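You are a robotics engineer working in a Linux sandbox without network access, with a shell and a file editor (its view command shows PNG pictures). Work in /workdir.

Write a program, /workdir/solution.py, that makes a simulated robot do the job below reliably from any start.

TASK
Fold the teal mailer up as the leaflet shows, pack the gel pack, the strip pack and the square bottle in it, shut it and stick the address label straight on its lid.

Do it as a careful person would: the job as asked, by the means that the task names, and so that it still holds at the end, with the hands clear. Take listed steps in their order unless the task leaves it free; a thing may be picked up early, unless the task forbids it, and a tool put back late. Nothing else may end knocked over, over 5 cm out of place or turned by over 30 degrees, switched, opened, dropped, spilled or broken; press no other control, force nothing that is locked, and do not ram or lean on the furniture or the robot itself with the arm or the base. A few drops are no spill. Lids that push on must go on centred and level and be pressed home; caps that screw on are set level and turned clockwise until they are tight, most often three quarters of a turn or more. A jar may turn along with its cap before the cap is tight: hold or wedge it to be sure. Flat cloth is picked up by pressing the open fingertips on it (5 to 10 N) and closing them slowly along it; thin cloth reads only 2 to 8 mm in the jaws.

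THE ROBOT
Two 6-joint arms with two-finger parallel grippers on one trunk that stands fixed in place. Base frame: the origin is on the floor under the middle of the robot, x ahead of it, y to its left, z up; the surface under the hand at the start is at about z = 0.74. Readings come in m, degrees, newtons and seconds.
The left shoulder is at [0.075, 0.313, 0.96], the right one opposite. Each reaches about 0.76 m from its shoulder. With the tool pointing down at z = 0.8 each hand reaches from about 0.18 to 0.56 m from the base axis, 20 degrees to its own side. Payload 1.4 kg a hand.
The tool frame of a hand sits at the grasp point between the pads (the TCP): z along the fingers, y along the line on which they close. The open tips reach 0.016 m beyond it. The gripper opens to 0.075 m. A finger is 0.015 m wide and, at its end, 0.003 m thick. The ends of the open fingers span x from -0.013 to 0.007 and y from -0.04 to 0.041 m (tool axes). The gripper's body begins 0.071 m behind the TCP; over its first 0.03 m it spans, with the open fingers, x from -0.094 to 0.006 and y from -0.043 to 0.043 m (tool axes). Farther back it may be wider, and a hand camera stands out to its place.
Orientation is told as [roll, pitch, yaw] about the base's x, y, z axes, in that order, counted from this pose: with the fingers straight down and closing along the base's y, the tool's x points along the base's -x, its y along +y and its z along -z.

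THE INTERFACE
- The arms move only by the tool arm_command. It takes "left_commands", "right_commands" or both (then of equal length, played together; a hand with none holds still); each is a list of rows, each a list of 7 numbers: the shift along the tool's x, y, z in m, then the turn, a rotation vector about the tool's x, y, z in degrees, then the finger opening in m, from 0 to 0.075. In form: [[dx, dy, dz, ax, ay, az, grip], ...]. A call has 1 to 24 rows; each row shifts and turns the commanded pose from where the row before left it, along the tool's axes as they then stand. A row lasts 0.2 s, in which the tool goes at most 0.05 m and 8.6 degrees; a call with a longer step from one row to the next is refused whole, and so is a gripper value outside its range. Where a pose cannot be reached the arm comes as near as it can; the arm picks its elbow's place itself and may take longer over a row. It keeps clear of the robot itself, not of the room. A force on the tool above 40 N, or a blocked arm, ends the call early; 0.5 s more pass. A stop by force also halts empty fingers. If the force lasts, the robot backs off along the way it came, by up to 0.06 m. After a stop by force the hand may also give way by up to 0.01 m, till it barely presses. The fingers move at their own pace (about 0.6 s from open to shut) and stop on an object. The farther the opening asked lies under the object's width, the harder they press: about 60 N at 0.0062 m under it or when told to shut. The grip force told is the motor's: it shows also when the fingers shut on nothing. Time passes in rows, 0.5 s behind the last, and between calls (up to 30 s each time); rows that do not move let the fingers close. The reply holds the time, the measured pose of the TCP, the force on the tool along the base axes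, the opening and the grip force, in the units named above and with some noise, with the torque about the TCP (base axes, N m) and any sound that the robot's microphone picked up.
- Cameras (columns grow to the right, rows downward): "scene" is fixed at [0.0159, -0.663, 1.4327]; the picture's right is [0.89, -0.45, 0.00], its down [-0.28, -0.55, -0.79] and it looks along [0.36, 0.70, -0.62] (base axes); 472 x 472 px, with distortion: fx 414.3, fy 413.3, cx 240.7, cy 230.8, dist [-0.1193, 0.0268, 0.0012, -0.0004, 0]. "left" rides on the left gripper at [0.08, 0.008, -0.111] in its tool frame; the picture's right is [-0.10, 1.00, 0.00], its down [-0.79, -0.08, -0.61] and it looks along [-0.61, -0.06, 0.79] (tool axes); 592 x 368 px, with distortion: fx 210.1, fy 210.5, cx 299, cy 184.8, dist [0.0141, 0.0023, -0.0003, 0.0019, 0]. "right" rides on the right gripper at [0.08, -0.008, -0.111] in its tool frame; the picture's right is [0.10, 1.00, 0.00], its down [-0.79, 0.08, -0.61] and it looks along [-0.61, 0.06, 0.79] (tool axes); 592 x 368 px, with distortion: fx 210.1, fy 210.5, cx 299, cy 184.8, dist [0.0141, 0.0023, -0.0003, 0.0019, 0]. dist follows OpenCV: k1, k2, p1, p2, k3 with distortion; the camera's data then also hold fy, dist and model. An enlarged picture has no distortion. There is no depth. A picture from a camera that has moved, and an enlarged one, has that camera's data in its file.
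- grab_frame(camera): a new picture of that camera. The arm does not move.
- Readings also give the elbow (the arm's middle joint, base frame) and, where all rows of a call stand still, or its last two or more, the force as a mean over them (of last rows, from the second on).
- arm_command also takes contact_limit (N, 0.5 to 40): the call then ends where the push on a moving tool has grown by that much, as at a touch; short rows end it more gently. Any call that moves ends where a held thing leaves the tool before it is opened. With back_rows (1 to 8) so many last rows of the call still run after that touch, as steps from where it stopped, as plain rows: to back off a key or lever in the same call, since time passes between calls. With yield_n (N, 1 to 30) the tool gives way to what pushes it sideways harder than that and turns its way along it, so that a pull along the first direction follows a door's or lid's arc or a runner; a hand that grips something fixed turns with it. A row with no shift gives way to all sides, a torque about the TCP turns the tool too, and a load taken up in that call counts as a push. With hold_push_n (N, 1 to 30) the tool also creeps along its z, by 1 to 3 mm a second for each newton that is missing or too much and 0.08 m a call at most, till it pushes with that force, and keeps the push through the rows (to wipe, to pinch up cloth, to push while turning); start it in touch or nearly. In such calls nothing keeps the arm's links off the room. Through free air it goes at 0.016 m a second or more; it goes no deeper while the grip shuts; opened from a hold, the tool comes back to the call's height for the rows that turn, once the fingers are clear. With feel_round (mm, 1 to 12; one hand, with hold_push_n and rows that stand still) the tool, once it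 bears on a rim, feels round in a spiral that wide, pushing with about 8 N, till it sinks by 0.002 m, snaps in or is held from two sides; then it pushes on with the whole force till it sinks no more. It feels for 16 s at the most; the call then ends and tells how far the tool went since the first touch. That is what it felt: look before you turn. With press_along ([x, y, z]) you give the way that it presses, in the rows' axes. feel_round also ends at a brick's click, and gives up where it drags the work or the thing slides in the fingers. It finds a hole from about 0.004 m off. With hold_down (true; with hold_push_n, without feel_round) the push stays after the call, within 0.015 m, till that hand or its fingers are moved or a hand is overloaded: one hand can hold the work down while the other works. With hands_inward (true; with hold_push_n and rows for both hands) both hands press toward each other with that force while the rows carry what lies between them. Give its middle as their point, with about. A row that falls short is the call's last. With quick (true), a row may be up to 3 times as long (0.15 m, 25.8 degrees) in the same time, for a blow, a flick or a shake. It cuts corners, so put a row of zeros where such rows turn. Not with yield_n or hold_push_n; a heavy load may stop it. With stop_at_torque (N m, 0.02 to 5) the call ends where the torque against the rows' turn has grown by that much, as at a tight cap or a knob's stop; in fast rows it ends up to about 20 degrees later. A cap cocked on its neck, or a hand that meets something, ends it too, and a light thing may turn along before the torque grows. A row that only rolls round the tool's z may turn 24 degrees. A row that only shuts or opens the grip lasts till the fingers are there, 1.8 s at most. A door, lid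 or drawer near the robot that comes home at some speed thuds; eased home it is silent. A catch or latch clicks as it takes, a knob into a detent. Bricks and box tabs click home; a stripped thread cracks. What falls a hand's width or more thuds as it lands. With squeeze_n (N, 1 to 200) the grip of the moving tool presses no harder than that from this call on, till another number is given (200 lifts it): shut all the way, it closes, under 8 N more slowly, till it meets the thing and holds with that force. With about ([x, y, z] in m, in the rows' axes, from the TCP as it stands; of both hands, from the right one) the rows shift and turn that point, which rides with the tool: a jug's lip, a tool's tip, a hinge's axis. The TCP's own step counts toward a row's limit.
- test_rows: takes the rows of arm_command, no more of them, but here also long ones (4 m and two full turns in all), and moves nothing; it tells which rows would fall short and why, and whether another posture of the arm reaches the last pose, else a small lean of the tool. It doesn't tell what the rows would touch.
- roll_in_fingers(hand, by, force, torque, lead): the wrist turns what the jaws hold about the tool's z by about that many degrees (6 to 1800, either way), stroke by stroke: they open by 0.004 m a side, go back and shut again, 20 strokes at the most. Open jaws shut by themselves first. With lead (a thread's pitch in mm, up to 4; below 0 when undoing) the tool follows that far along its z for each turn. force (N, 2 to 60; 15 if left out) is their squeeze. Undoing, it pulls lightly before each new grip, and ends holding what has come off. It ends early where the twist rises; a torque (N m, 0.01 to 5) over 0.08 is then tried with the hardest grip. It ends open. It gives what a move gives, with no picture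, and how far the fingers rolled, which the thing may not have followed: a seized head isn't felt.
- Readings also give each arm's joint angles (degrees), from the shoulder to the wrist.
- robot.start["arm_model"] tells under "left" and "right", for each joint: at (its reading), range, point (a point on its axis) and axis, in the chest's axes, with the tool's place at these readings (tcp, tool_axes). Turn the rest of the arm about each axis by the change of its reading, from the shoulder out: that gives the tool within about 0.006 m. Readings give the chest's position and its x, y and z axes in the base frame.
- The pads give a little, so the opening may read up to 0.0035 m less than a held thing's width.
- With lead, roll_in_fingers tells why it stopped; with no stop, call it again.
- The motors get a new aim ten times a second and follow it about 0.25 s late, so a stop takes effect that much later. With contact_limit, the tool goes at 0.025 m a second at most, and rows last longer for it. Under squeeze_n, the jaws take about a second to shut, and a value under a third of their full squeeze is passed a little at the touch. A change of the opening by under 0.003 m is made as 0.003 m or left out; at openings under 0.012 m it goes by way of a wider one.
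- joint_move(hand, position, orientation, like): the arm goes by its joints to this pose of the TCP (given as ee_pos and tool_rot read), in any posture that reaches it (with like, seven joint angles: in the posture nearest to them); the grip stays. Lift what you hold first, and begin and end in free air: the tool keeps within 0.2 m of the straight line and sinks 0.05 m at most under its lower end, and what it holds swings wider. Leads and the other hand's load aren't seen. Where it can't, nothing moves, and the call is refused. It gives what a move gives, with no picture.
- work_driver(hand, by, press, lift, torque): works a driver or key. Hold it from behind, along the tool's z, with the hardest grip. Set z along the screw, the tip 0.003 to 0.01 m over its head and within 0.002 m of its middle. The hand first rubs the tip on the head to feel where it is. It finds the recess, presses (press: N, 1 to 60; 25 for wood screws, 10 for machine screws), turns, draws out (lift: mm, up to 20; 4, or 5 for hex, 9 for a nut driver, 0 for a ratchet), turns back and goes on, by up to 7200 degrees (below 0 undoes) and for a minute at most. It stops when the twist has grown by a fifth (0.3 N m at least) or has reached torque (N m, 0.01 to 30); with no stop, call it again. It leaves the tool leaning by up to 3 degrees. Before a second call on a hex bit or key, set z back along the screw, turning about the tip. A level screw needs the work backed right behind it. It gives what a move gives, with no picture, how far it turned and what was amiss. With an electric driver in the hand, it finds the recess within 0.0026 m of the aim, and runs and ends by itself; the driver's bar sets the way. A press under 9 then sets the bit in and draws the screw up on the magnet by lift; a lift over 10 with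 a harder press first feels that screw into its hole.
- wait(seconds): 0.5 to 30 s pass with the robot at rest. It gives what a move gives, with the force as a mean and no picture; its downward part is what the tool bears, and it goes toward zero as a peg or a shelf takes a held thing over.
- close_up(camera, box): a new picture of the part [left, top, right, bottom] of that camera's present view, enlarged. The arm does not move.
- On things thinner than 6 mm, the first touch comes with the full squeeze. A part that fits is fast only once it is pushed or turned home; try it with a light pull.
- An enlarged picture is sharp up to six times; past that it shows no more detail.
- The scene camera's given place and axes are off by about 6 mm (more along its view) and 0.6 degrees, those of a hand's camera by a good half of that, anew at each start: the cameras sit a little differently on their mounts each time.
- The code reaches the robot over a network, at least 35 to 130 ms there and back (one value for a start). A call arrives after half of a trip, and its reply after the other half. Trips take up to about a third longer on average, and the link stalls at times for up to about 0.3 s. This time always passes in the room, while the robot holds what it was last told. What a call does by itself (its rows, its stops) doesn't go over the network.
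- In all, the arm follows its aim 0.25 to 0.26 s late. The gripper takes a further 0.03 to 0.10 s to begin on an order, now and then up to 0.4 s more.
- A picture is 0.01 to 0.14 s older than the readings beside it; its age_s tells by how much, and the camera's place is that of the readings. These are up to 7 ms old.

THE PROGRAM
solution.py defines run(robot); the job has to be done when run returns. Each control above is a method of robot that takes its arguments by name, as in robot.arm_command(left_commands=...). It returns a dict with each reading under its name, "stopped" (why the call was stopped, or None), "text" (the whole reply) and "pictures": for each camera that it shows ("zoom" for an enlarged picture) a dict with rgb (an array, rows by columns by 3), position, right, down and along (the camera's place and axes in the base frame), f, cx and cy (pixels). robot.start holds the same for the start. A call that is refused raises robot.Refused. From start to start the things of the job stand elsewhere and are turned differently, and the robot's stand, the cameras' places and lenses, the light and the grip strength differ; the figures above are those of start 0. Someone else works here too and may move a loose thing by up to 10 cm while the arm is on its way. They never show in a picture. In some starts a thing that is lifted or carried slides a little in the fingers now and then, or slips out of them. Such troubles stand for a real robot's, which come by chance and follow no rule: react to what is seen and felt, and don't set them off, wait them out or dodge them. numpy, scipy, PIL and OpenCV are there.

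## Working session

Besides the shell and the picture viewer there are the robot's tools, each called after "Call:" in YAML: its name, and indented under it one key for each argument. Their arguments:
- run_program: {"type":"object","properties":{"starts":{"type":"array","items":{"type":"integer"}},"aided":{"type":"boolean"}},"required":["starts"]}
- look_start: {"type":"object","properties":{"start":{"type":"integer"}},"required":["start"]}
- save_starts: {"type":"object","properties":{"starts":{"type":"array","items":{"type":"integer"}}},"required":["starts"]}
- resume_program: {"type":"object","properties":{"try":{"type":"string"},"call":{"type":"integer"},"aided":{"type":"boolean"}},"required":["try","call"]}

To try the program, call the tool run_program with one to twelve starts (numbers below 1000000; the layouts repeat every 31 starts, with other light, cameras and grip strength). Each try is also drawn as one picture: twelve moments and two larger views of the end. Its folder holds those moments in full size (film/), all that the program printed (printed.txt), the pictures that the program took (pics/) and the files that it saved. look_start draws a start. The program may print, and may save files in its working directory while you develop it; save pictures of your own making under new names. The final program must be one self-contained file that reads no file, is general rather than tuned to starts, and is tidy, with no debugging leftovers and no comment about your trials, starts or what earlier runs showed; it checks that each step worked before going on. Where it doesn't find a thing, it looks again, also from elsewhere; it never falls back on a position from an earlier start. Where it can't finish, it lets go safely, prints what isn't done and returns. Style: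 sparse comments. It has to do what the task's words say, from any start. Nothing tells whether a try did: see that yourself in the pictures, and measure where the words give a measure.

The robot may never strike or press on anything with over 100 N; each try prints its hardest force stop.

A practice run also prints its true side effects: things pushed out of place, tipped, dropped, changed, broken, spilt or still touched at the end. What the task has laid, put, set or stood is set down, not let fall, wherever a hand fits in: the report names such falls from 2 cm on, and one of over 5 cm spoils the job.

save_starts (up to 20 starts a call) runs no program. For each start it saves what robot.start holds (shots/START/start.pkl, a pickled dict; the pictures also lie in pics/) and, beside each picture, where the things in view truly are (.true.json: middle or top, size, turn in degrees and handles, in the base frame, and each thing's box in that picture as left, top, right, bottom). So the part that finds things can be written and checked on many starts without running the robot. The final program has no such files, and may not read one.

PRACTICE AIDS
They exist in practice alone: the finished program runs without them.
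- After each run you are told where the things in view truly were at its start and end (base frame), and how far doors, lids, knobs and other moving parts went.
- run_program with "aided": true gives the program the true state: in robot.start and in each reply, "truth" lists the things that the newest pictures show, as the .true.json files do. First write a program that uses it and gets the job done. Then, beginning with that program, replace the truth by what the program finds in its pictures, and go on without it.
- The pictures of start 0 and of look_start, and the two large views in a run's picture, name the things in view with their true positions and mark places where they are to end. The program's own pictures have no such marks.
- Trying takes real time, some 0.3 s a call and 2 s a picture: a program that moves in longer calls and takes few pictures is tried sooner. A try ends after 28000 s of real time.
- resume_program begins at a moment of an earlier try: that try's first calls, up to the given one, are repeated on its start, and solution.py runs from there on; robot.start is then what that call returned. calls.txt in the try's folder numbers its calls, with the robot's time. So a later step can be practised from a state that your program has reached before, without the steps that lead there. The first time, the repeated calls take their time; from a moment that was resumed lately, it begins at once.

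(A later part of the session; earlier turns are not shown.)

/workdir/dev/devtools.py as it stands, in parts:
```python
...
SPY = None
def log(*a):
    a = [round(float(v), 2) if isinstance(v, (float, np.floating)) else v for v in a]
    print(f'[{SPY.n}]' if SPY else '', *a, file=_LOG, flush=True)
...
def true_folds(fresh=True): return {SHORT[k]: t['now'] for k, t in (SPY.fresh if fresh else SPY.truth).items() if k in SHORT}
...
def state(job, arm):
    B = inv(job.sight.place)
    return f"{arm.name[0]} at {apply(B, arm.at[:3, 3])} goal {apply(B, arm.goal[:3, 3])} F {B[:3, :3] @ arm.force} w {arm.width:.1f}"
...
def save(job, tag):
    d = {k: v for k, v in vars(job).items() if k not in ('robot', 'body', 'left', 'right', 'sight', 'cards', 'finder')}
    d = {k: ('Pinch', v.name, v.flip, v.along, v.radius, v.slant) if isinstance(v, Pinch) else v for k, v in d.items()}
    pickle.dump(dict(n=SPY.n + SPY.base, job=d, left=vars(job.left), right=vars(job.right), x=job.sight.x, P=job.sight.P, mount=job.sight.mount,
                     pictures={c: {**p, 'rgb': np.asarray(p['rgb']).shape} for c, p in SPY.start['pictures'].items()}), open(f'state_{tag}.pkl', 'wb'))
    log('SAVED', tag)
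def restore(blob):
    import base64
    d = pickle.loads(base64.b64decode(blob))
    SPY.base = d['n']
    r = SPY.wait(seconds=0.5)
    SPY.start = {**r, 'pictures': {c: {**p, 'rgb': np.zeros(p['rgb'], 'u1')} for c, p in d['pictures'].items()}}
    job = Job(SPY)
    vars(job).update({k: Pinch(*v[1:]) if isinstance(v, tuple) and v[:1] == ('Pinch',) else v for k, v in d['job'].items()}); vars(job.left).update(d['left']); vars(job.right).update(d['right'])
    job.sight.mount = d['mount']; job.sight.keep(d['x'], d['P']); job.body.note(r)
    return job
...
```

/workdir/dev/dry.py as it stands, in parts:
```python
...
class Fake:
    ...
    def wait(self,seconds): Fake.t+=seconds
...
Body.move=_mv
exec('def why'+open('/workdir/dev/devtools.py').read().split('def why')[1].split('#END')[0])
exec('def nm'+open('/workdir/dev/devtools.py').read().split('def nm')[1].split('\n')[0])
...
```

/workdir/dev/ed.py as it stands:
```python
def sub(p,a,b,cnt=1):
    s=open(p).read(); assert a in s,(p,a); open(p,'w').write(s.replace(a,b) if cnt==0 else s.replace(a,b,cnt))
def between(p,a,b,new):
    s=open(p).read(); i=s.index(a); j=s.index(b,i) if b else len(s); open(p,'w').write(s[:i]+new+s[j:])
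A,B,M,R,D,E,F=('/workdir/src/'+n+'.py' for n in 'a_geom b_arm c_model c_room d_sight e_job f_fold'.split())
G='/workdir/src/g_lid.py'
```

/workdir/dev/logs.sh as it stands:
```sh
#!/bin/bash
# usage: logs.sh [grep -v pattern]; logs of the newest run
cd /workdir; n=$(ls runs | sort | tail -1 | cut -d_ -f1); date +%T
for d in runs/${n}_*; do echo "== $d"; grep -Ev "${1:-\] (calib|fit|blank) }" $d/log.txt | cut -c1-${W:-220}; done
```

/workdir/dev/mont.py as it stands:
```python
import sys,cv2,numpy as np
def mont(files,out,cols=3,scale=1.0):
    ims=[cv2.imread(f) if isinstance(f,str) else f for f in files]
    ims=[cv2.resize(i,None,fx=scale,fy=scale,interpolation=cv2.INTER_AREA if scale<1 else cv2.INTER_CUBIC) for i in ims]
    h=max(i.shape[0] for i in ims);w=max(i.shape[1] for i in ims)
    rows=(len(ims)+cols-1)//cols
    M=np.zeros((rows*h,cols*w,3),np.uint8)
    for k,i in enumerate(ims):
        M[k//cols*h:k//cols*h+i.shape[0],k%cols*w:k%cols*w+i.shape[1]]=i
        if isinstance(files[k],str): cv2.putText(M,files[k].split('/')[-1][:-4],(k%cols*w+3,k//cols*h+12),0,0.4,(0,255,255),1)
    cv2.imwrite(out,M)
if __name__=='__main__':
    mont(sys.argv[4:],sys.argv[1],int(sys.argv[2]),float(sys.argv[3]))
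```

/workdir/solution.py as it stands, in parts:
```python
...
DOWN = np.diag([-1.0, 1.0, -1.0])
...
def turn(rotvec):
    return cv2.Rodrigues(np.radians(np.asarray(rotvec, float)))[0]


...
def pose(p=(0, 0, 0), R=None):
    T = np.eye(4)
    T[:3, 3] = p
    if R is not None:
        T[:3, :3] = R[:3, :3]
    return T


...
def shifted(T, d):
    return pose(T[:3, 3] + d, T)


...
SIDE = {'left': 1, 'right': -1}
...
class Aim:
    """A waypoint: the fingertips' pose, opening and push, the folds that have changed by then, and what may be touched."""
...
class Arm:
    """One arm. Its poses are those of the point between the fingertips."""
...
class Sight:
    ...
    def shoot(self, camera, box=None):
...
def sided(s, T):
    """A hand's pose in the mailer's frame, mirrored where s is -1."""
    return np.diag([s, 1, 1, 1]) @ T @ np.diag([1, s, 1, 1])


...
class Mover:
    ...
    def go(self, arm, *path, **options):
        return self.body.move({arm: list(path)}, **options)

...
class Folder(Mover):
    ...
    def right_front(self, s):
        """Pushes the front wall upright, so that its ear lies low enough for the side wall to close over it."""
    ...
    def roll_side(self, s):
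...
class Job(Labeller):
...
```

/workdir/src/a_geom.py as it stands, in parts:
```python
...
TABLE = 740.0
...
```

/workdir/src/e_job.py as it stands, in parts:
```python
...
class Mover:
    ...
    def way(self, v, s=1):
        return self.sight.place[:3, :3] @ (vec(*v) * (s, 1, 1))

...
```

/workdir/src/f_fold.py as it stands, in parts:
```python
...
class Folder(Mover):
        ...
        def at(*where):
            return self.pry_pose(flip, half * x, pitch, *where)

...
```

```bash
cd /workdir; for s in 12 3 8; do echo == $s; sed -n '/SAVED ears1/,$p' runs/078_start$s/log.txt | grep -E 'rolled|shut|clicks|pressed|SAVED' | sed -E 's/ (fe|be)[LR]=-?[0-9]+//g; s/ +/ /g' | cut -c1-200 | head -14; done; grep -B2 -A12 'SAVED back' runs/078_start30/log.txt | cut -c1-250; ls runs/078_start2/*.jpg | tr '\n' ' '; rm -f pics/m.png; cd runs/078_start2; python3 ../../dev/mont.py ../../pics/m.png 3 0.8 s234* s238* s243* s257* s262* s281*
```

```text
== 12
[216] SAVED ears1
[238] rolled [0.426, -0.008, 0.741] -78.0 t0 iR=52 oR=90 tR=99 lid=1 front=88 | r at [82.2 0.3 17.5] goal [87.5 2.4 19. ] F [ 0.9 1.4 -4.2] w 35.3
[243] shut [0.422, -0.01, 0.743] -78.0 t1 iR=108 oR=90 tR=72 lid=4 front=87 | r at [95.1 -3.9 21.7] goal [95. 2.4 30. ] F [ 1.3 -1.9 5.8] w 8.6
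[246] clicks 2
[248] pressed [0.421, -0.01, 0.742] -78.0 t0 tR=81 iR=99 oR=90 lid=3 back=87 | r at [94. -1.4 79.4] goal [94.5 -0. 81. ] F [ 0. -0.9 2.7] w 0.0
[257] SAVED right
[261] SAVED held-1
[287] SAVED ears-1
[309] rolled [0.429, 0.021, 0.741] -95.0 t0 iL=53 tR=82 oL=90 iR=99 oR=90 tL=99 | l at [-80.1 -6.8 18.1] goal [-87.5 -5.5 19. ] F [-1.5 0. -2.3] w 33.1
[313] shut [0.428, 0.023, 0.742] -95.0 t0 iL=106 oL=90 tR=82 iR=98 oR=90 tL=74 | l at [-94.6 -7.3 23.8] goal [-95. -5.5 30. ] F [-1.5 -3.3 6.5] w 8.6
[316] clicks 2
[318] pressed [0.428, 0.023, 0.741] -95.0 t0 tR=82 iR=99 oR=90 tL=82 iL=98 oL=90 | l at [-94.7 -1.1 78.9] goal [-94.5 -0. 81. ] F [-0.4 -1.7 3.4] w 0.0
[325] SAVED tray
== 3
[211] SAVED ears1
[233] rolled [0.377, -0.047, 0.741] -90.0 t0 iR=53 oR=89 tR=98 lid=2 front=89 | r at [80.9 0.7 19.3] goal [87.5 -0.3 19. ] F [ 1.7 -0.8 -0.5] w 35.0
[237] shut [0.373, -0.05, 0.744] -91.0 t3 iR=109 oR=90 tR=71 lid=7 front=87 | r at [93. -1.7 27.6] goal [95. -0.3 30. ] F [ 1.2 -0.9 3.5] w 8.5
[240] clicks 0
[242] pressed [0.373, -0.05, 0.741] -91.0 t0 tR=70 iR=109 oR=90 lid=6 back=85 | r at [94.8 1.4 81.5] goal [94.5 -0. 81. ] F [ 0.1 -1.1 2.5] w 0.0
[253] rolled [0.373, -0.05, 0.742] -91.0 t0 iR=108 oR=90 tR=70 lid=6 front=87 | r at [87. -1.8 18.3] goal [87.5 -0.3 19. ] F [ 0.3 0.3 -0.7] w 34.7
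[257] shut [0.373, -0.05, 0.742] -91.0 t0 iR=111 oR=90 tR=70 lid=6 front=86 | r at [93.8 -1.8 29.5] goal [95. -0.3 30. ] F [ 0.1 0.6 -0.3] w 8.5
[260] clicks 0
[262] pressed [0.373, -0.05, 0.742] -91.0 t0 iR=64 tR=54 oR=51 lid=6 back=85 | r at [94.4 1.3 81.6] goal [94.5 -0. 81. ] F [ 0.1 -0.4 1.5] w 0.0
[273] rolled [0.381, -0.048, 0.741] -89.0 t0 iR=89 tR=31 oR=59 lid=4 back=88 | r at [95.9 11.1 45.8] goal [87.5 -0.3 19. ] F [ -3.8 11.4 -25.8] w 56.8
[277] shut [0.381, -0.048, 0.741] -90.0 t0 iR=79 tR=44 oR=47 lid=4 back=88 | r at [104.8 12.9 42.1] goal [95. -0.3 30. ] F [ -3.5 4.5 -13.1] w 55.7
[281] shut [0.381, -0.048, 0.741] -90.0 t0 iR=77 tR=46 oR=46 lid=4 back=88 | r at [105.5 13.2 42.2] goal [95. -0.3 30. ] F [ -3.6 4.2 -14.3] w 55.6
[285] shut [0.381, -0.048, 0.742] -90.0 t0 iR=77 tR=46 oR=46 lid=4 back=88 | r at [105.3 13.4 41.8] goal [95. -0.3 30. ] F [ -3.7 2.7 -11.3] w 55.6
[288] clicks 0
== 8
[199] SAVED ears1
[221] rolled [0.322, 0.004, 0.742] -62.0 t0 tR=98 wL=-2 oR=84 lid=3 back=86 | r at [103.7 27.8 54.6] goal [87.5 0. 19. ] F [ -3.2 9.9 -21.7] w 33.8
[225] shut [0.322, 0.004, 0.741] -62.0 t0 tR=98 wL=-2 iR=2 oR=79 lid=3 back=86 | r at [92.3 33.9 61. ] goal [95. 0. 30.] F [ -2.3 4.9 -14.8] w 0.0
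[228] clicks 0
[230] pressed [0.318, 0.004, 0.741] -65.0 t0 iR=4 wL=-1 tR=68 oR=66 lid=3 back=86 | r at [96.1 0.2 80.2] goal [94.5 -0. 81. ] F [-0.4 -2.5 4.1] w 0.0
[240] rolled [0.317, 0.004, 0.741] -65.0 t0 iR=54 oR=90 wL=-1 tR=98 lid=3 front=86 | r at [81.9 1.7 20.1] goal [87.5 0. 19. ] F [ 1.1 1.5 -4.6] w 35.3
[245] shut [0.317, -0.001, 0.742] -67.0 t0 iR=111 oR=90 tR=69 lid=7 front=86 | r at [95.2 -1.6 26.5] goal [95. 0. 30.] F [ 1.1 -2.8 6.3] w 8.3
[248] clicks 0
[250] pressed [0.317, -0.001, 0.742] -67.0 t0 iR=61 tR=57 oR=50 lid=7 back=83 | r at [96.2 -1.7 82. ] goal [94.5 -0. 81. ] F [-0. -0.3 1.5] w 0.0
[261] rolled [0.322, -0.001, 0.741] -65.0 t0 iR=88 tR=31 oR=62 lid=4 back=86 | r at [96.6 3.6 46. ] goal [87.5 0. 19. ] F [ -3.5 16.3 -32.8] w 56.9
[265] shut [0.322, -0.001, 0.741] -65.0 t0 iR=88 tR=31 oR=60 lid=4 back=85 | r at [100.5 6.5 50.3] goal [95. -0. 30.] F [ -3. 11.6 -21.7] w 56.9
[269] shut [0.322, -0.001, 0.741] -65.0 t0 iR=88 tR=32 oR=60 lid=4 back=86 | r at [100.3 7. 50.2] goal [95. 0. 30.] F [ -3. 11.5 -21.8] w 56.9
[273] shut [0.323, -0.001, 0.741] -65.0 t0 iR=88 tR=32 oR=60 lid=3 back=86 | r at [100.6 7.3 49.9] goal [95. 0. 30.] F [ -3. 11.2 -21.5] w 56.9
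[276] clicks 0
[163] look 0.76 [0. 0. 0.] err [-6.3 10.7  0. ] 1.4 feR=-22(-6) front=82(+1) feL=-28(-1) back=88(+1)
[163] pinch -69.16 34.11 -71.77
[163] SAVED back
[163] plan working [ 31. 419.  53. -85.] [  1.  14. 103. -18.  -8.  50.] 16.38 0r.casing:address label=-18 0r.finger:address label=-8 0l.casing:wL=3 1r.finger:lid=2 1l.casing:wL=3 2r.casing:address label=6 2l.casing:wL=3 3r.reach[  24.   43.  116.  -
[163] Traceback (most recent call last):
  File "solution.py", line 2091, in run
    experiment(restore(BLOB) if BLOB else Job(SPY))
    ~~~~~~~~~~^^^^^^^^^^^^^^^^^^^^^^^^^^^^^^^^^^^^^
  File "solution.py", line 2163, in experiment
    job.fold_side(1)
    ~~~~~~~~~~~~~^^^
  File "solution.py", line 1601, in fold_side
    place = flat(*self.plan(working, (30, self.edge + 85, -20 * s, -90 + 15 * s), (15, 50, 140, 25))[1:])
                  ~~~~~~~~~^^^^^^^^^^^^^^^^^^^^^^^^^^^^^^^^^^^^^^^^^^^^^^^^^^^^^^^^^^^^^^^^^^^^^^^^^
  File "solution.py", line 1039, in plan
runs/078_start2/s144_over.jpg runs/078_start2/s165_down.jpg runs/078_start2/s167_held.jpg runs/078_start2/s178_over.jpg runs/078_start2/s196_ear.jpg runs/078_start2/s199_ear.jpg runs/078_start2/s208_ear.jpg runs/078_start2/s211_ear.jpg runs/078_start2/s215_pushed.jpg runs/078_start2/s217_left.jpg runs/078_start2/s220_lifted.jpg runs/078_start2/s221_lifted.jpg runs/078_start2/s224_under.jpg runs/078_start2/s234_rolled.jpg runs/078_start2/s238_shut.jpg runs/078_start2/s243_pressed.jpg runs/078_start2/s253_rolled.jpg runs/078_start2/s257_shut.jpg runs/078_start2/s262_pressed.jpg runs/078_start2/s272_rolled.jpg runs/078_start2/s276_shut.jpg runs/078_start2/s281_pressed.jpg 
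```

View /workdir/pics/m.png

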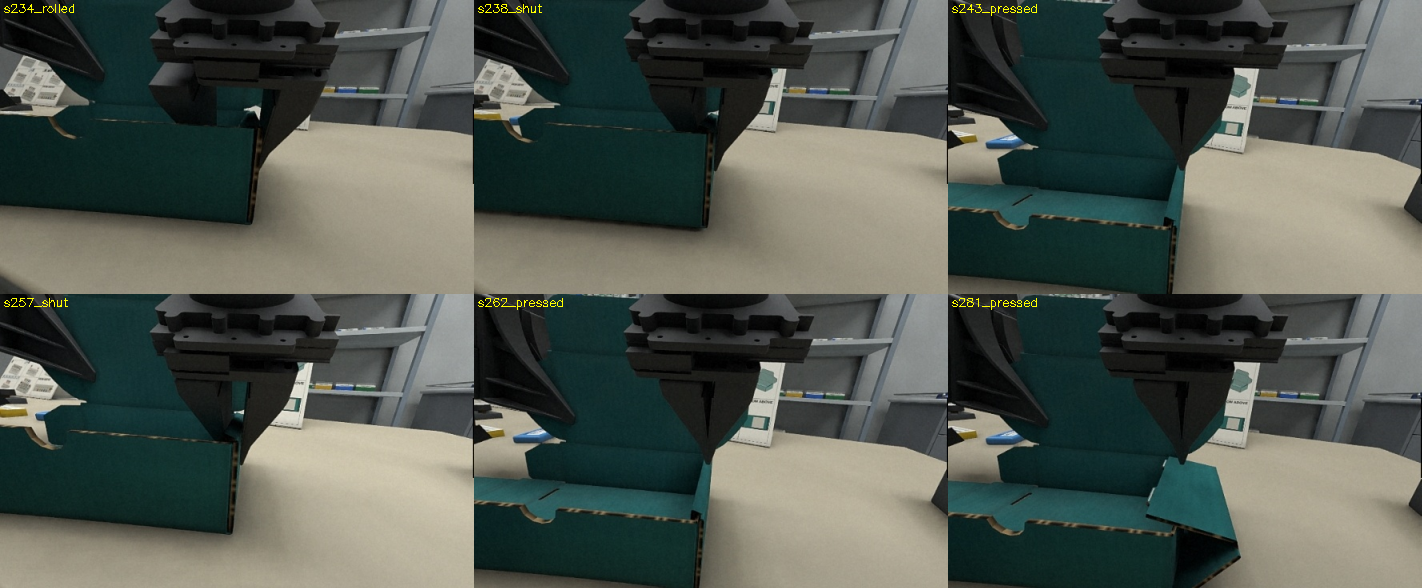

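```bash
cd /workdir; cat > dev/build.py <<'E'
import sys,glob,base64,pickle
src=''.join(open(f).read() for f in sorted(glob.glob('src/*.py')))
blob=None
if len(sys.argv)>2:
    blob=[]
    for p in sys.argv[2:]:
        raw=open(p,'rb').read();blob.append(base64.b64encode(raw));print(p,'resume at call',pickle.loads(raw)['n'])
open('solution.py','w').write(src+open('dev/devtools.py').read()+f'\nBLOB={blob!r}\n'+open(sys.argv[1]).read())
compile(open('solution.py').read(),'s','exec')
E
python3 - <<'E'
exec(open('/workdir/dev/ed.py').read())
p='/workdir/dev/devtools.py'
sub(p,"""    d = pickle.loads(base64.b64decode(blob))
    SPY.base = d['n']
    r = SPY.wait(seconds=0.5)
""","""    r = SPY.wait(seconds=0.5)
    d = min((pickle.loads(base64.b64decode(b)) for b in blob), key=lambda d: sum(np.linalg.norm(Arm(n, r).read[:3, 3] - d[n]['read'][:3, 3]) for n in SIDE))
    SPY.base = d['n']
""")
E
cat > exp/e51.py <<'E'
def see(job, arm, tag):
    job.sight.shoot(arm.name); f = true_folds(False); s = -arm.side
    log(tag, ' '.join(f'{f[n, s]:.1f}' for n in ('outer', 'top', 'inner')), 'clicks', job.body.clicks, SPY.truth['teal mailer']['centre'], state(job, arm))
def latch(self, arm, s, low, high, pitch):
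    save(self, 'rolled')
    self.go(arm, Aim(high, 14), speed=14); see(self, arm, 'w14')
    self.go(arm, Aim(high, 0), rest=6, squeeze_n=8); see(self, arm, 'sq8')
    for n in (4, 10, 16, 22):
        self.go(arm, Aim(high, 0, -Z * n), rest=2); see(self, arm, f'down{n}')
    if not self.body.clicks:
        self.go(arm, Aim(arm.at, 0), rest=2)
        self.go(arm, Aim(arm.goal, 36), rest=2, squeeze_n=200); see(self, arm, 'open')
        top = self.sight.place @ sided(s, pose((93, 0, 61), turn(X * pitch) @ turn(Z * 90) @ DOWN))
        self.go(arm, Aim(shifted(top, Z * 16), 36), Aim(shifted(top, Z * 16), 0), rest=2); see(self, arm, 'over')
        self.go(arm, Aim(shifted(top, Z * 5), 0), Aim(top, 0, -Z * 1.5), speed=25, rest=1)
        for n in (3, 5, 8, 12, 16, 22):
            self.go(arm, Aim(top, 0, -Z * n), rest=2); see(self, arm, f'press{n}')
            if self.body.clicks > 1: break
    return True
def experiment(job):
    Job.latch_side = latch
    job.right_front(1)
    job.roll_side(1)
E
python3 dev/build.py exp/e51.py runs/078_start{2,3,0,8}/state_ears1.pkl
```

```text
runs/078_start2/state_ears1.pkl resume at call 212
runs/078_start3/state_ears1.pkl resume at call 211
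runs/078_start0/state_ears1.pkl resume at call 209
runs/078_start8/state_ears1.pkl resume at call 199
```

Call:
resume_program:
  try: "078_start2"
  call: 212
  aided: true

```text
start 2: the program ran to its end; ended at 468 s after 55 calls; force stops 0; side effects: wj mailer lid is still touched; wj mailer left dust is still touched; wj mailer right roll is still touched; picture: runs/079_start2/film.png
truly, at the start (base frame, m): teal mailer middle [0.463, 0.005, 0.741], turned -92.0 degrees; gel pack middle [0.575, 0.401, 0.748], turned 18.0 degrees; teal mailer inside top [0.467, 0.005, 0.743], turned -92.0 degrees; strip pack middle [0.446, 0.375, 0.748], turned 92.0 degrees; square bottle middle [0.378, 0.274, 0.755], turned 161.0 degrees; address label middle [0.491, -0.381, 0.815], turned -102.0 degrees; teal mailer left front ear middle [0.385, 0.126, 0.741], turned to -0.0 degrees (shut 90.0, open 0.0); teal mailer left inner wall middle [0.469, 0.196, 0.741], turned to 0.0 degrees (shut 90.0, open 0.0); teal mailer left wall top middle [0.468, 0.164, 0.741], turned to 0.0 degrees (shut 90.0, open 0.0); teal mailer left outer wall middle [0.467, 0.132, 0.741], turned to -0.0 degrees (shut 90.0, open 0.0); teal mailer right front ear middle [0.378, -0.112, 0.741], turned to -0.0 degrees (shut 90.0, open 0.0); teal mailer front wall middle [0.381, 0.007, 0.741], turned to 0.0 degrees (shut 90.0, open 0.0); teal mailer left back ear middle [0.548, 0.121, 0.741], turned to 0.0 degrees (shut 90.0, open 0.0); teal mailer right outer wall middle [0.46, -0.123, 0.741], turned to -0.0 degrees (shut 90.0, open 0.0); teal mailer right wall top middle [0.459, -0.155, 0.741], turned to 0.0 degrees (shut 90.0, open 0.0); teal mailer right inner wall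 middle [0.458, -0.187, 0.741], turned to 0.0 degrees (shut 90.0, open 0.0)
truly, at the end (base frame, m): teal mailer middle [0.39, 0.034, 0.741], turned -75.0 degrees; gel pack middle [0.535, 0.399, 0.748], turned 31.0 degrees; teal mailer inside top [0.394, 0.035, 0.743], turned -75.0 degrees; strip pack middle [0.489, 0.518, 0.748], turned 91.0 degrees; square bottle middle [0.368, 0.514, 0.755], turned 151.0 degrees; address label middle [0.491, -0.381, 0.815], turned -102.0 degrees; teal mailer right wall top middle [0.414, -0.058, 0.801], turned to 70.0 degrees (shut 90.0, open 0.0); teal mailer left lid wing middle [0.419, 0.154, 0.852], turned to 0.2 degrees (shut 90.0, open 0.0); teal mailer right inner wall middle [0.413, -0.054, 0.773], turned to 108.3 degrees (shut 90.0, open 0.0); teal mailer right outer wall middle [0.415, -0.061, 0.771], turned to 89.8 degrees (shut 90.0, open 0.0); teal mailer right front ear middle [0.384, -0.066, 0.77], turned to 89.5 degrees (shut 90.0, open 0.0); teal mailer right back ear middle [0.446, -0.05, 0.771], turned to 89.5 degrees (shut 90.0, open 0.0); teal mailer left back ear middle [0.415, 0.163, 0.769], turned to -0.8 degrees (shut 90.0, open 0.0); teal mailer right lid wing middle [0.475, -0.056, 0.852], turned to 0.0 degrees (shut 90.0, open 0.0); teal mailer lid middle [0.447, 0.049, 0.852], turned to 4.5 degrees (shut 90.0, open 0.0); teal mailer back wall middle [0.445, 0.048, 0.771], turned to 85.3 degrees (shut 90.0, open 0.0)
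truly, parts that move: teal mailer left front ear turns from 90 (shut) to 0 (open) degrees: -0 at the start, -54.9 to -0 on the way, -23.7 at the end; teal mailer left inner wall turns from 90 (shut) to 0 (open) degrees: 0 at the start, 0 to 0 on the way, 0 at the end; teal mailer left wall top turns from 90 (shut) to 0 (open) degrees: 0 at the start, 0 to 0 on the way, 0 at the end; teal mailer left outer wall turns from 90 (shut) to 0 (open) degrees: -0 at the start, -0 to 1.3 on the way, 0.8 at the end; teal mailer right front ear turns from 90 (shut) to 0 (open) degrees: -0 at the start, -54.9 to 140.7 on the way, 89.5 at the end; teal mailer front wall turns from 90 (shut) to 0 (open) degrees: 0 at the start, 0 to 155.3 on the way, 86.8 at the end; teal mailer left back ear turns from 90 (shut) to 0 (open) degrees: 0 at the start, -0.8 to 0.7 on the way, -0.8 at the end; teal mailer right outer wall turns from 90 (shut) to 0 (open) degrees: -0 at the start, -0 to 90.4 on the way, 89.8 at the end
```

```bash
cd /workdir; W=200 dev/logs.sh | sed -n '1,2p;/SAVED rolled/,$p' | sed -E 's/ +/ /g'
```

```text
03:04:58
== runs/079_start2
[23] SAVED rolled
[24] ! arm_command stopped in row 5 (right hand): the held thing left the tool; the comma []
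[26] w14 89.5 71.0 103.2 clicks 0 [0.391, 0.035, 0.743] r at [91.9 -6.8 20.4] goal [92.1 -4.3 21.6] F [0.2 0.6 0. ] w 13.9
[28] sq8 89.9 71.0 109.1 clicks 0 [0.391, 0.034, 0.743] r at [95.8 -6. 21.6] goal [95. 1. 30.] F [ 1.6 -2.3 6.2] w 8.8
[30] down4 89.9 71.0 109.1 clicks 0 [0.391, 0.034, 0.743] r at [95.2 -7.2 20.9] goal [95. 1. 30.] F [ 1.7 -2.1 2.7] w 8.8
[32] down10 89.9 71.0 109.1 clicks 0 [0.39, 0.034, 0.743] r at [ 93.6 -10.3 19.1] goal [95. 1. 30.] F [ 1.7 -1.7 -3.7] w 8.8
[34] down16 89.9 71.0 109.1 clicks 0 [0.39, 0.034, 0.741] r at [ 95.2 -13.6 15.4] goal [95. 1. 30.] F [ 2.1 -2.4 -8.3] w 8.8
[35] ! arm_command stopped in row 4 (right hand): the arm was blocked; the commanded pose []
[37] down22 89.9 71.2 108.9 clicks 0 [0.39, 0.034, 0.742] r at [93.3 -9.7 18.5] goal [93.4 -6. 20.1] F [ 0.2 0.7 -0.1] w 8.8
[40] open 89.8 69.5 109.1 clicks 0 [0.39, 0.034, 0.741] r at [ 94.9 -12.7 17.1] goal [93.3 -9.7 18.5] F [0.4 0.3 1.8] w 36.0
[42] over 89.8 69.5 109.0 clicks 0 [0.39, 0.034, 0.742] r at [94.3 -4.6 68.8] goal [93. -0. 77.] F [ 0.9 -1.8 6.3] w 0.0
[45] press3 89.8 69.7 108.8 clicks 0 [0.39, 0.034, 0.741] r at [95.9 -7.5 62.4] goal [93. 0. 61.] F [-1.1 5.6 -9.9] w 0.0
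[47] press5 89.8 69.7 108.7 clicks 0 [0.39, 0.034, 0.741] r at [95.9 -8. 62.2] goal [93. 0. 61.] F [ -0.9 5.3 -11.7] w 0.0
[49] press8 89.8 69.7 108.7 clicks 0 [0.39, 0.034, 0.741] r at [94.9 -8.9 61.2] goal [93. 0. 61.] F [ -0.8 5.1 -14.4] w 0.0
[51] press12 89.8 69.8 108.5 clicks 0 [0.39, 0.034, 0.741] r at [95.3 -9.8 60.1] goal [93. 0. 61.] F [ -0.5 5.1 -18.1] w 0.0
[53] press16 89.8 69.9 108.4 clicks 0 [0.39, 0.034, 0.741] r at [ 95.8 -11.5 58.7] goal [93. 0. 61.] F [ -0.3 4.8 -21.8] w 0.0
[55] press22 89.8 70.0 108.3 clicks 0 [0.39, 0.034, 0.741] r at [ 96.9 -16.2 52.1] goal [93. 0. 61.] F [ 0.2 3.4 -25.5] w 0.0
[55] real 161.59 cpu 1.69
```

```bash
cd /workdir; cat > exp/e51.py <<'E'
def see(job, arm, tag):
    job.sight.shoot(arm.name); f = true_folds(False); s = -arm.side
    log(tag, ' '.join(f'{f[n, s]:.1f}' for n in ('outer', 'top', 'inner')), 'clicks', job.body.clicks, SPY.truth['teal mailer']['centre'], state(job, arm), SPY.last[arm.name + '_gripper_force'])
    return f['top', s] > 74
def latch(self, arm, s, low, high, pitch):
    save(self, 'rolled')
    high = shifted(high, Z * 8)
    self.go(arm, Aim(high, 14), speed=14); self.go(arm, Aim(high, 14), speed=14); see(self, arm, 'w14')
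    self.go(arm, Aim(high, 0), rest=3); see(self, arm, 'shut')
    self.go(arm, Aim(high, 0), rest=4, squeeze_n=4); ok = see(self, arm, 'sq4')
    for n in (4, 8, 12, 16):
        self.go(arm, Aim(arm.at, 0, -Z * n), rest=2); ok = see(self, arm, f'down{n}')
        if arm.at[2, 3] < TABLE + 15: break
    if not ok:
        self.go(arm, Aim(arm.at, 13), rest=2, squeeze_n=200); self.go(arm, Aim(high, 13), speed=30); see(self, arm, 'w13')
        self.go(arm, Aim(high, 9), rest=3); see(self, arm, 'w9')
        for d in (6, 12, 18):
            self.go(arm, Aim(shifted(high, -Z * d), 9, -Z * 5), speed=30, rest=1); ok = see(self, arm, f'slide{d}')
    if not ok:
        T = shifted(high, self.way(X, s) * 4)
        self.go(arm, Aim(T, 18, self.way(X, s) * 3), rest=2); see(self, arm, 'one')
        for d in (6, 12, 18):
            self.go(arm, Aim(shifted(T, -Z * d), 18, self.way(X, s) * 4 - Z * 3), speed=30, rest=1); ok = see(self, arm, f'drag{d}')
    if not self.body.clicks:
        self.go(arm, Aim(arm.at, arm.grip), rest=2)
        self.go(arm, Aim(arm.goal, 36), rest=2, squeeze_n=200); see(self, arm, 'open')
        top = self.sight.place @ sided(s, pose((93, 0, 61), turn(X * pitch) @ turn(Z * 90) @ DOWN))
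        self.go(arm, Aim(shifted(top, Z * 16), 36), Aim(shifted(top, Z * 16), 0), rest=2); see(self, arm, 'over')
        self.go(arm, Aim(shifted(top, Z * 5), 0), speed=25, rest=1)
        for n in (0, 2, 5, 8, 12):
            self.go(arm, Aim(top, 0, -Z * n), rest=2); see(self, arm, f'press{n}')
            if self.body.clicks > 1: break
    return True
def experiment(job):
    Job.latch_side = latch
    job.right_front(1)
    job.roll_side(1)
E
python3 dev/build.py exp/e51.py runs/078_start{2,3,0,8}/state_ears1.pkl >/dev/null
```

```text
(no output)
```

Call:
resume_program:
  try: "078_start2"
  call: 212
  aided: true

```text
start 2: the program ran to its end; ended at 463 s after 49 calls; force stops 0; side effects: wj mailer lid is still touched; wj mailer left dust is still touched; wj mailer right roll is still touched; picture: runs/080_start2/film.png
truly, at the start (base frame, m): teal mailer middle [0.463, 0.005, 0.741], turned -92.0 degrees; gel pack middle [0.575, 0.401, 0.748], turned 18.0 degrees; teal mailer inside top [0.467, 0.005, 0.743], turned -92.0 degrees; strip pack middle [0.446, 0.375, 0.748], turned 92.0 degrees; square bottle middle [0.378, 0.274, 0.755], turned 161.0 degrees; address label middle [0.491, -0.381, 0.815], turned -102.0 degrees; teal mailer left front ear middle [0.385, 0.126, 0.741], turned to -0.0 degrees (shut 90.0, open 0.0); teal mailer left inner wall middle [0.469, 0.196, 0.741], turned to 0.0 degrees (shut 90.0, open 0.0); teal mailer left wall top middle [0.468, 0.164, 0.741], turned to 0.0 degrees (shut 90.0, open 0.0); teal mailer left outer wall middle [0.467, 0.132, 0.741], turned to -0.0 degrees (shut 90.0, open 0.0); teal mailer right front ear middle [0.378, -0.112, 0.741], turned to -0.0 degrees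 (shut 90.0, open 0.0); teal mailer front wall middle [0.381, 0.007, 0.741], turned to 0.0 degrees (shut 90.0, open 0.0); teal mailer left back ear middle [0.548, 0.121, 0.741], turned to 0.0 degrees (shut 90.0, open 0.0); teal mailer right outer wall middle [0.46, -0.123, 0.741], turned to -0.0 degrees (shut 90.0, open 0.0); teal mailer right wall top middle [0.459, -0.155, 0.741], turned to 0.0 degrees (shut 90.0, open 0.0); teal mailer right inner wall middle [0.458, -0.187, 0.741], turned to 0.0 degrees (shut 90.0, open 0.0)
truly, at the end (base frame, m): teal mailer middle [0.387, 0.032, 0.741], turned -75.0 degrees; gel pack middle [0.535, 0.399, 0.748], turned 31.0 degrees; teal mailer inside top [0.391, 0.033, 0.743], turned -75.0 degrees; strip pack middle [0.489, 0.518, 0.748], turned 91.0 degrees; square bottle middle [0.368, 0.514, 0.755], turned 151.0 degrees; address label middle [0.491, -0.381, 0.815], turned -102.0 degrees; teal mailer right wall top middle [0.411, -0.06, 0.8], turned to 80.4 degrees (shut 90.0, open 0.0); teal mailer left lid wing middle [0.42, 0.152, 0.852], turned to -0.0 degrees (shut 90.0, open 0.0); teal mailer right inner wall middle [0.41, -0.056, 0.772], turned to 98.8 degrees (shut 90.0, open 0.0); teal mailer right outer wall middle [0.412, -0.063, 0.771], turned to 89.6 degrees (shut 90.0, open 0.0); teal mailer right front ear middle [0.381, -0.068, 0.77], turned to 89.5 degrees (shut 90.0, open 0.0); teal mailer right back ear middle [0.444, -0.051, 0.772], turned to 89.8 degrees (shut 90.0, open 0.0); teal mailer right lid wing middle [0.474, -0.057, 0.852], turned to 0.0 degrees (shut 90.0, open 0.0); teal mailer left back ear middle [0.413, 0.161, 0.769], turned to -0.8 degrees (shut 90.0, open 0.0); teal mailer lid middle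 [0.447, 0.048, 0.852], turned to 6.3 degrees (shut 90.0, open 0.0); teal mailer back wall middle [0.443, 0.047, 0.77], turned to 82.9 degrees (shut 90.0, open 0.0)
truly, parts that move: teal mailer left front ear turns from 90 (shut) to 0 (open) degrees: -0 at the start, -0 to -0 on the way, -0 at the end; teal mailer left inner wall turns from 90 (shut) to 0 (open) degrees: 0 at the start, 0 to 0 on the way, 0 at the end; teal mailer left wall top turns from 90 (shut) to 0 (open) degrees: 0 at the start, 0 to 0 on the way, 0 at the end; teal mailer left outer wall turns from 90 (shut) to 0 (open) degrees: -0 at the start, -0 to 0.6 on the way, 0.5 at the end; teal mailer right front ear turns from 90 (shut) to 0 (open) degrees: -0 at the start, -0 to 90.1 on the way, 89.5 at the end; teal mailer front wall turns from 90 (shut) to 0 (open) degrees: 0 at the start, 0 to 92.6 on the way, 86.9 at the end; teal mailer left back ear turns from 90 (shut) to 0 (open) degrees: 0 at the start, -0.8 to 0 on the way, -0.8 at the end; teal mailer right outer wall turns from 90 (shut) to 0 (open) degrees: -0 at the start, -0 to 90.4 on the way, 89.6 at the end
```

```bash
cd /workdir; W=200 dev/logs.sh | sed -n '1,2p;/SAVED rolled/,$p' | sed -E 's/ +/ /g'
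```

```text
03:10:13
== runs/080_start2
[23] SAVED rolled
[24] ! arm_command stopped in row 8 (right hand): the held thing left the tool; the comma []
[27] w14 89.6 70.3 104.6 clicks 0 [0.389, 0.033, 0.748] r at [93.8 -8. 27.9] goal [95. 1. 38.] F [ 1.9 -1.5 6.7] w 13.3 4.2
[29] shut 89.9 75.7 104.6 clicks 0 [0.389, 0.032, 0.748] r at [96.4 -7.6 28.5] goal [95. 1. 38.] F [ 1.3 -1.5 6.1] w 8.5 52.4
[31] sq4 89.8 75.8 104.4 clicks 0 [0.389, 0.032, 0.749] r at [96.2 -7.6 28.7] goal [95. 1. 38.] F [ 1.2 -1.4 6. ] w 9.2 6.0
[33] down4 89.8 75.8 104.4 clicks 0 [0.388, 0.032, 0.747] r at [ 95.3 -11.2 24.6] goal [96.2 -7.6 28.7] F [ 0.3 -0.1 -3.6] w 9.2 6.1
[35] down8 89.8 75.6 104.6 clicks 0 [0.387, 0.032, 0.742] r at [ 95. -17.8 17.3] goal [ 95.3 -11.2 24.6] F [ 0.6 -0.5 -6.2] w 9.5 6.4
[37] down12 89.7 79.1 101.3 clicks 0 [0.387, 0.032, 0.741] r at [ 95. -20.3 13.9] goal [ 95. -17.8 17.3] F [ 0.2 -0.1 -11.5] w 9.5 7.1
[40] open 89.6 79.2 100.0 clicks 0 [0.387, 0.032, 0.742] r at [ 94.3 -18.1 14.9] goal [ 95. -20.3 13.9] F [-0.4 0.3 -1.8] w 36.4 0.0
[42] over 89.6 79.2 100.0 clicks 0 [0.387, 0.032, 0.742] r at [94. 1.2 78.6] goal [93. -0. 77.] F [ 0.5 -1.8 3.3] w 0.0 36.3
[45] press0 89.6 79.5 99.7 clicks 0 [0.387, 0.032, 0.742] r at [93.2 0. 64.7] goal [93. 0. 61.] F [-0.6 2.8 -4.3] w 0.0 36.0
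[47] press2 89.6 80.0 99.2 clicks 0 [0.387, 0.032, 0.741] r at [93.2 -0.5 64.1] goal [93. 0. 61.] F [-0.7 2.7 -6.3] w 0.0 36.2
[48] ! arm_command ['heard: click, click']
[49] press5 89.6 80.4 98.8 clicks 2 [0.387, 0.032, 0.741] r at [92.2 -1.3 63.2] goal [93. 0. 61.] F [-0.7 2.7 -9.3] w 0.0 35.6
[49] real 149.84 cpu 1.55
```

```bash
cd /workdir; sed -n '/SAVED back/,/clicks/p' runs/078_start8/log.txt | sed -E 's/ +/ /g' | cut -c1-210 | grep -v 'follow 150'; rm -f pics/m.png; cd runs/078_start8; python3 ../../dev/mont.py ../../pics/m.png 3 0.8 s207* s211* s221*
```

```text
[170] SAVED back
[170] plan working [ 38. 316. 4. -66.] [10. 14. 28. 5. 3. 50.] 1.56 0l.casing:wL=5 1l.casing:wL=5 2l.casing:wL=5 3l.casing:wL=5
[174] look 0.61 [0. 0. 0.] err [-6.7 -9.8 0. ] -0.4 back=74(+1) feR=-20(+0) front=85(-1) feL=-20(-6)
[174] SAVED held1
[174] plan sweeping [ 28. 0. 160. 0. 150.] [25. 32. 43. 30. 13. 50.] 0.0 
[183] ear [0.319, 0.0, 0.742] -67.0 t0 feR=141 beL=-1 front=80 lid=2 beR=1 back=73 | r at [ 67.1 -34.9 20.4] goal [ 67.3 -32. 22. ] F [-0.7 -0.7 0.7] w 0.0
[186] ear [0.318, 0.0, 0.742] -67.0 t0 feR=82 beL=-1 lid=2 back=73 beR=1 | r at [137.2 -36.4 66.7] goal [138. -35.9 66.1] F [ 1.9 -1.1 3. ] w 0.0
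[186] plan sweeping [ 38. 0. 180. 0. 145.] [ 25. 12. 140. 11. 7. 50.] 0.01 
[195] ear [0.311, -0.001, 0.742] -67.0 t0 beR=162 beL=-1 back=72 feR=82 lid=2 | r at [67.1 36.6 22.5] goal [67.3 36. 22. ] F [-1.2 1.5 -0.8] w 0.0
[198] ear [0.311, -0.001, 0.742] -67.0 t0 beR=95 beL=-1 lid=2 feR=82 back=71 | r at [145.6 21.7 60.8] goal [146.4 23. 61.4] F [ 1.7 -0.6 2.2] w 0.0
[199] SAVED ears1
[199] plan pushing [ 70. 0. 15. 130.] [19. 70. 33. 50. 16. 50.] 0.0 
[202] pushed [0.314, -0.001, 0.742] -66.0 t0 feR=82 front=93 beL=-1 lid=6 beR=95 back=84 oL=1 | r at [ 70.4 -63.3 36.3] goal [ 70. -57. 38.] F [0.2 2.3 1. ] w 0.0
[204] left [0.314, -0.001, 0.742] -66.0 t0 beL=-1 lid=6 feR=82 front=92 back=84 oL=1 beR=95 | r at [ 68.3 -81.7 85.2] goal [ 70. -80. 85.] F [ 1.1 -0.5 2.1] w 0.0
[204] plan rolling [ 0. 30.] [31. 36. 38. 6. 2. 50.] 0.83 0r.casing:address label=6 2r.finger:flap=3 3r.finger:wR=2
[208] lifted [0.322, 0.0, 0.773] -67.0 t26 beL=-1 back=64 oR=1 | r at [235. -1.9 11.7] goal [234. 0. 12.] F [-0.4 -0.1 0.1] w 0.0
[211] under [0.316, -0.003, 0.746] -66.0 t2 iR=3 tR=4 beL=-2 lid=3 oR=6 back=86 oL=2 feR=82 | r at [203.9 -0.4 6.7] goal [205. -0. 10.] F [0.4 0.2 1.7] w 0.0
[218] follow 80 14.61 8.0 r at [107. 15. 55.9] goal [80.9 -0. 42.3] F [ -7. 7.9 -22.9] w 54.0
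[220] follow 100 28.04 3.5 r at [103.7 27.8 54.6] goal [87.5 0. 19. ] F [ -3.2 9.9 -21.7] w 33.8
[221] rolled [0.322, 0.004, 0.742] -62.0 t0 tR=98 wL=-2 oR=84 beR=89 feR=89 beL=-2 lid=3 back=86 | r at [103.7 27.8 54.6] goal [87.5 0. 19. ] F [ -3.2 9.9 -21.7] w 33.8
[225] shut [0.322, 0.004, 0.741] -62.0 t0 tR=98 wL=-2 iR=2 beR=88 oR=79 feR=88 beL=-1 lid=3 back=86 | r at [92.3 33.9 61. ] goal [95. 0. 30.] F [ -2.3 4.9 -14.8] w 0.0
[228] clicks 0
```

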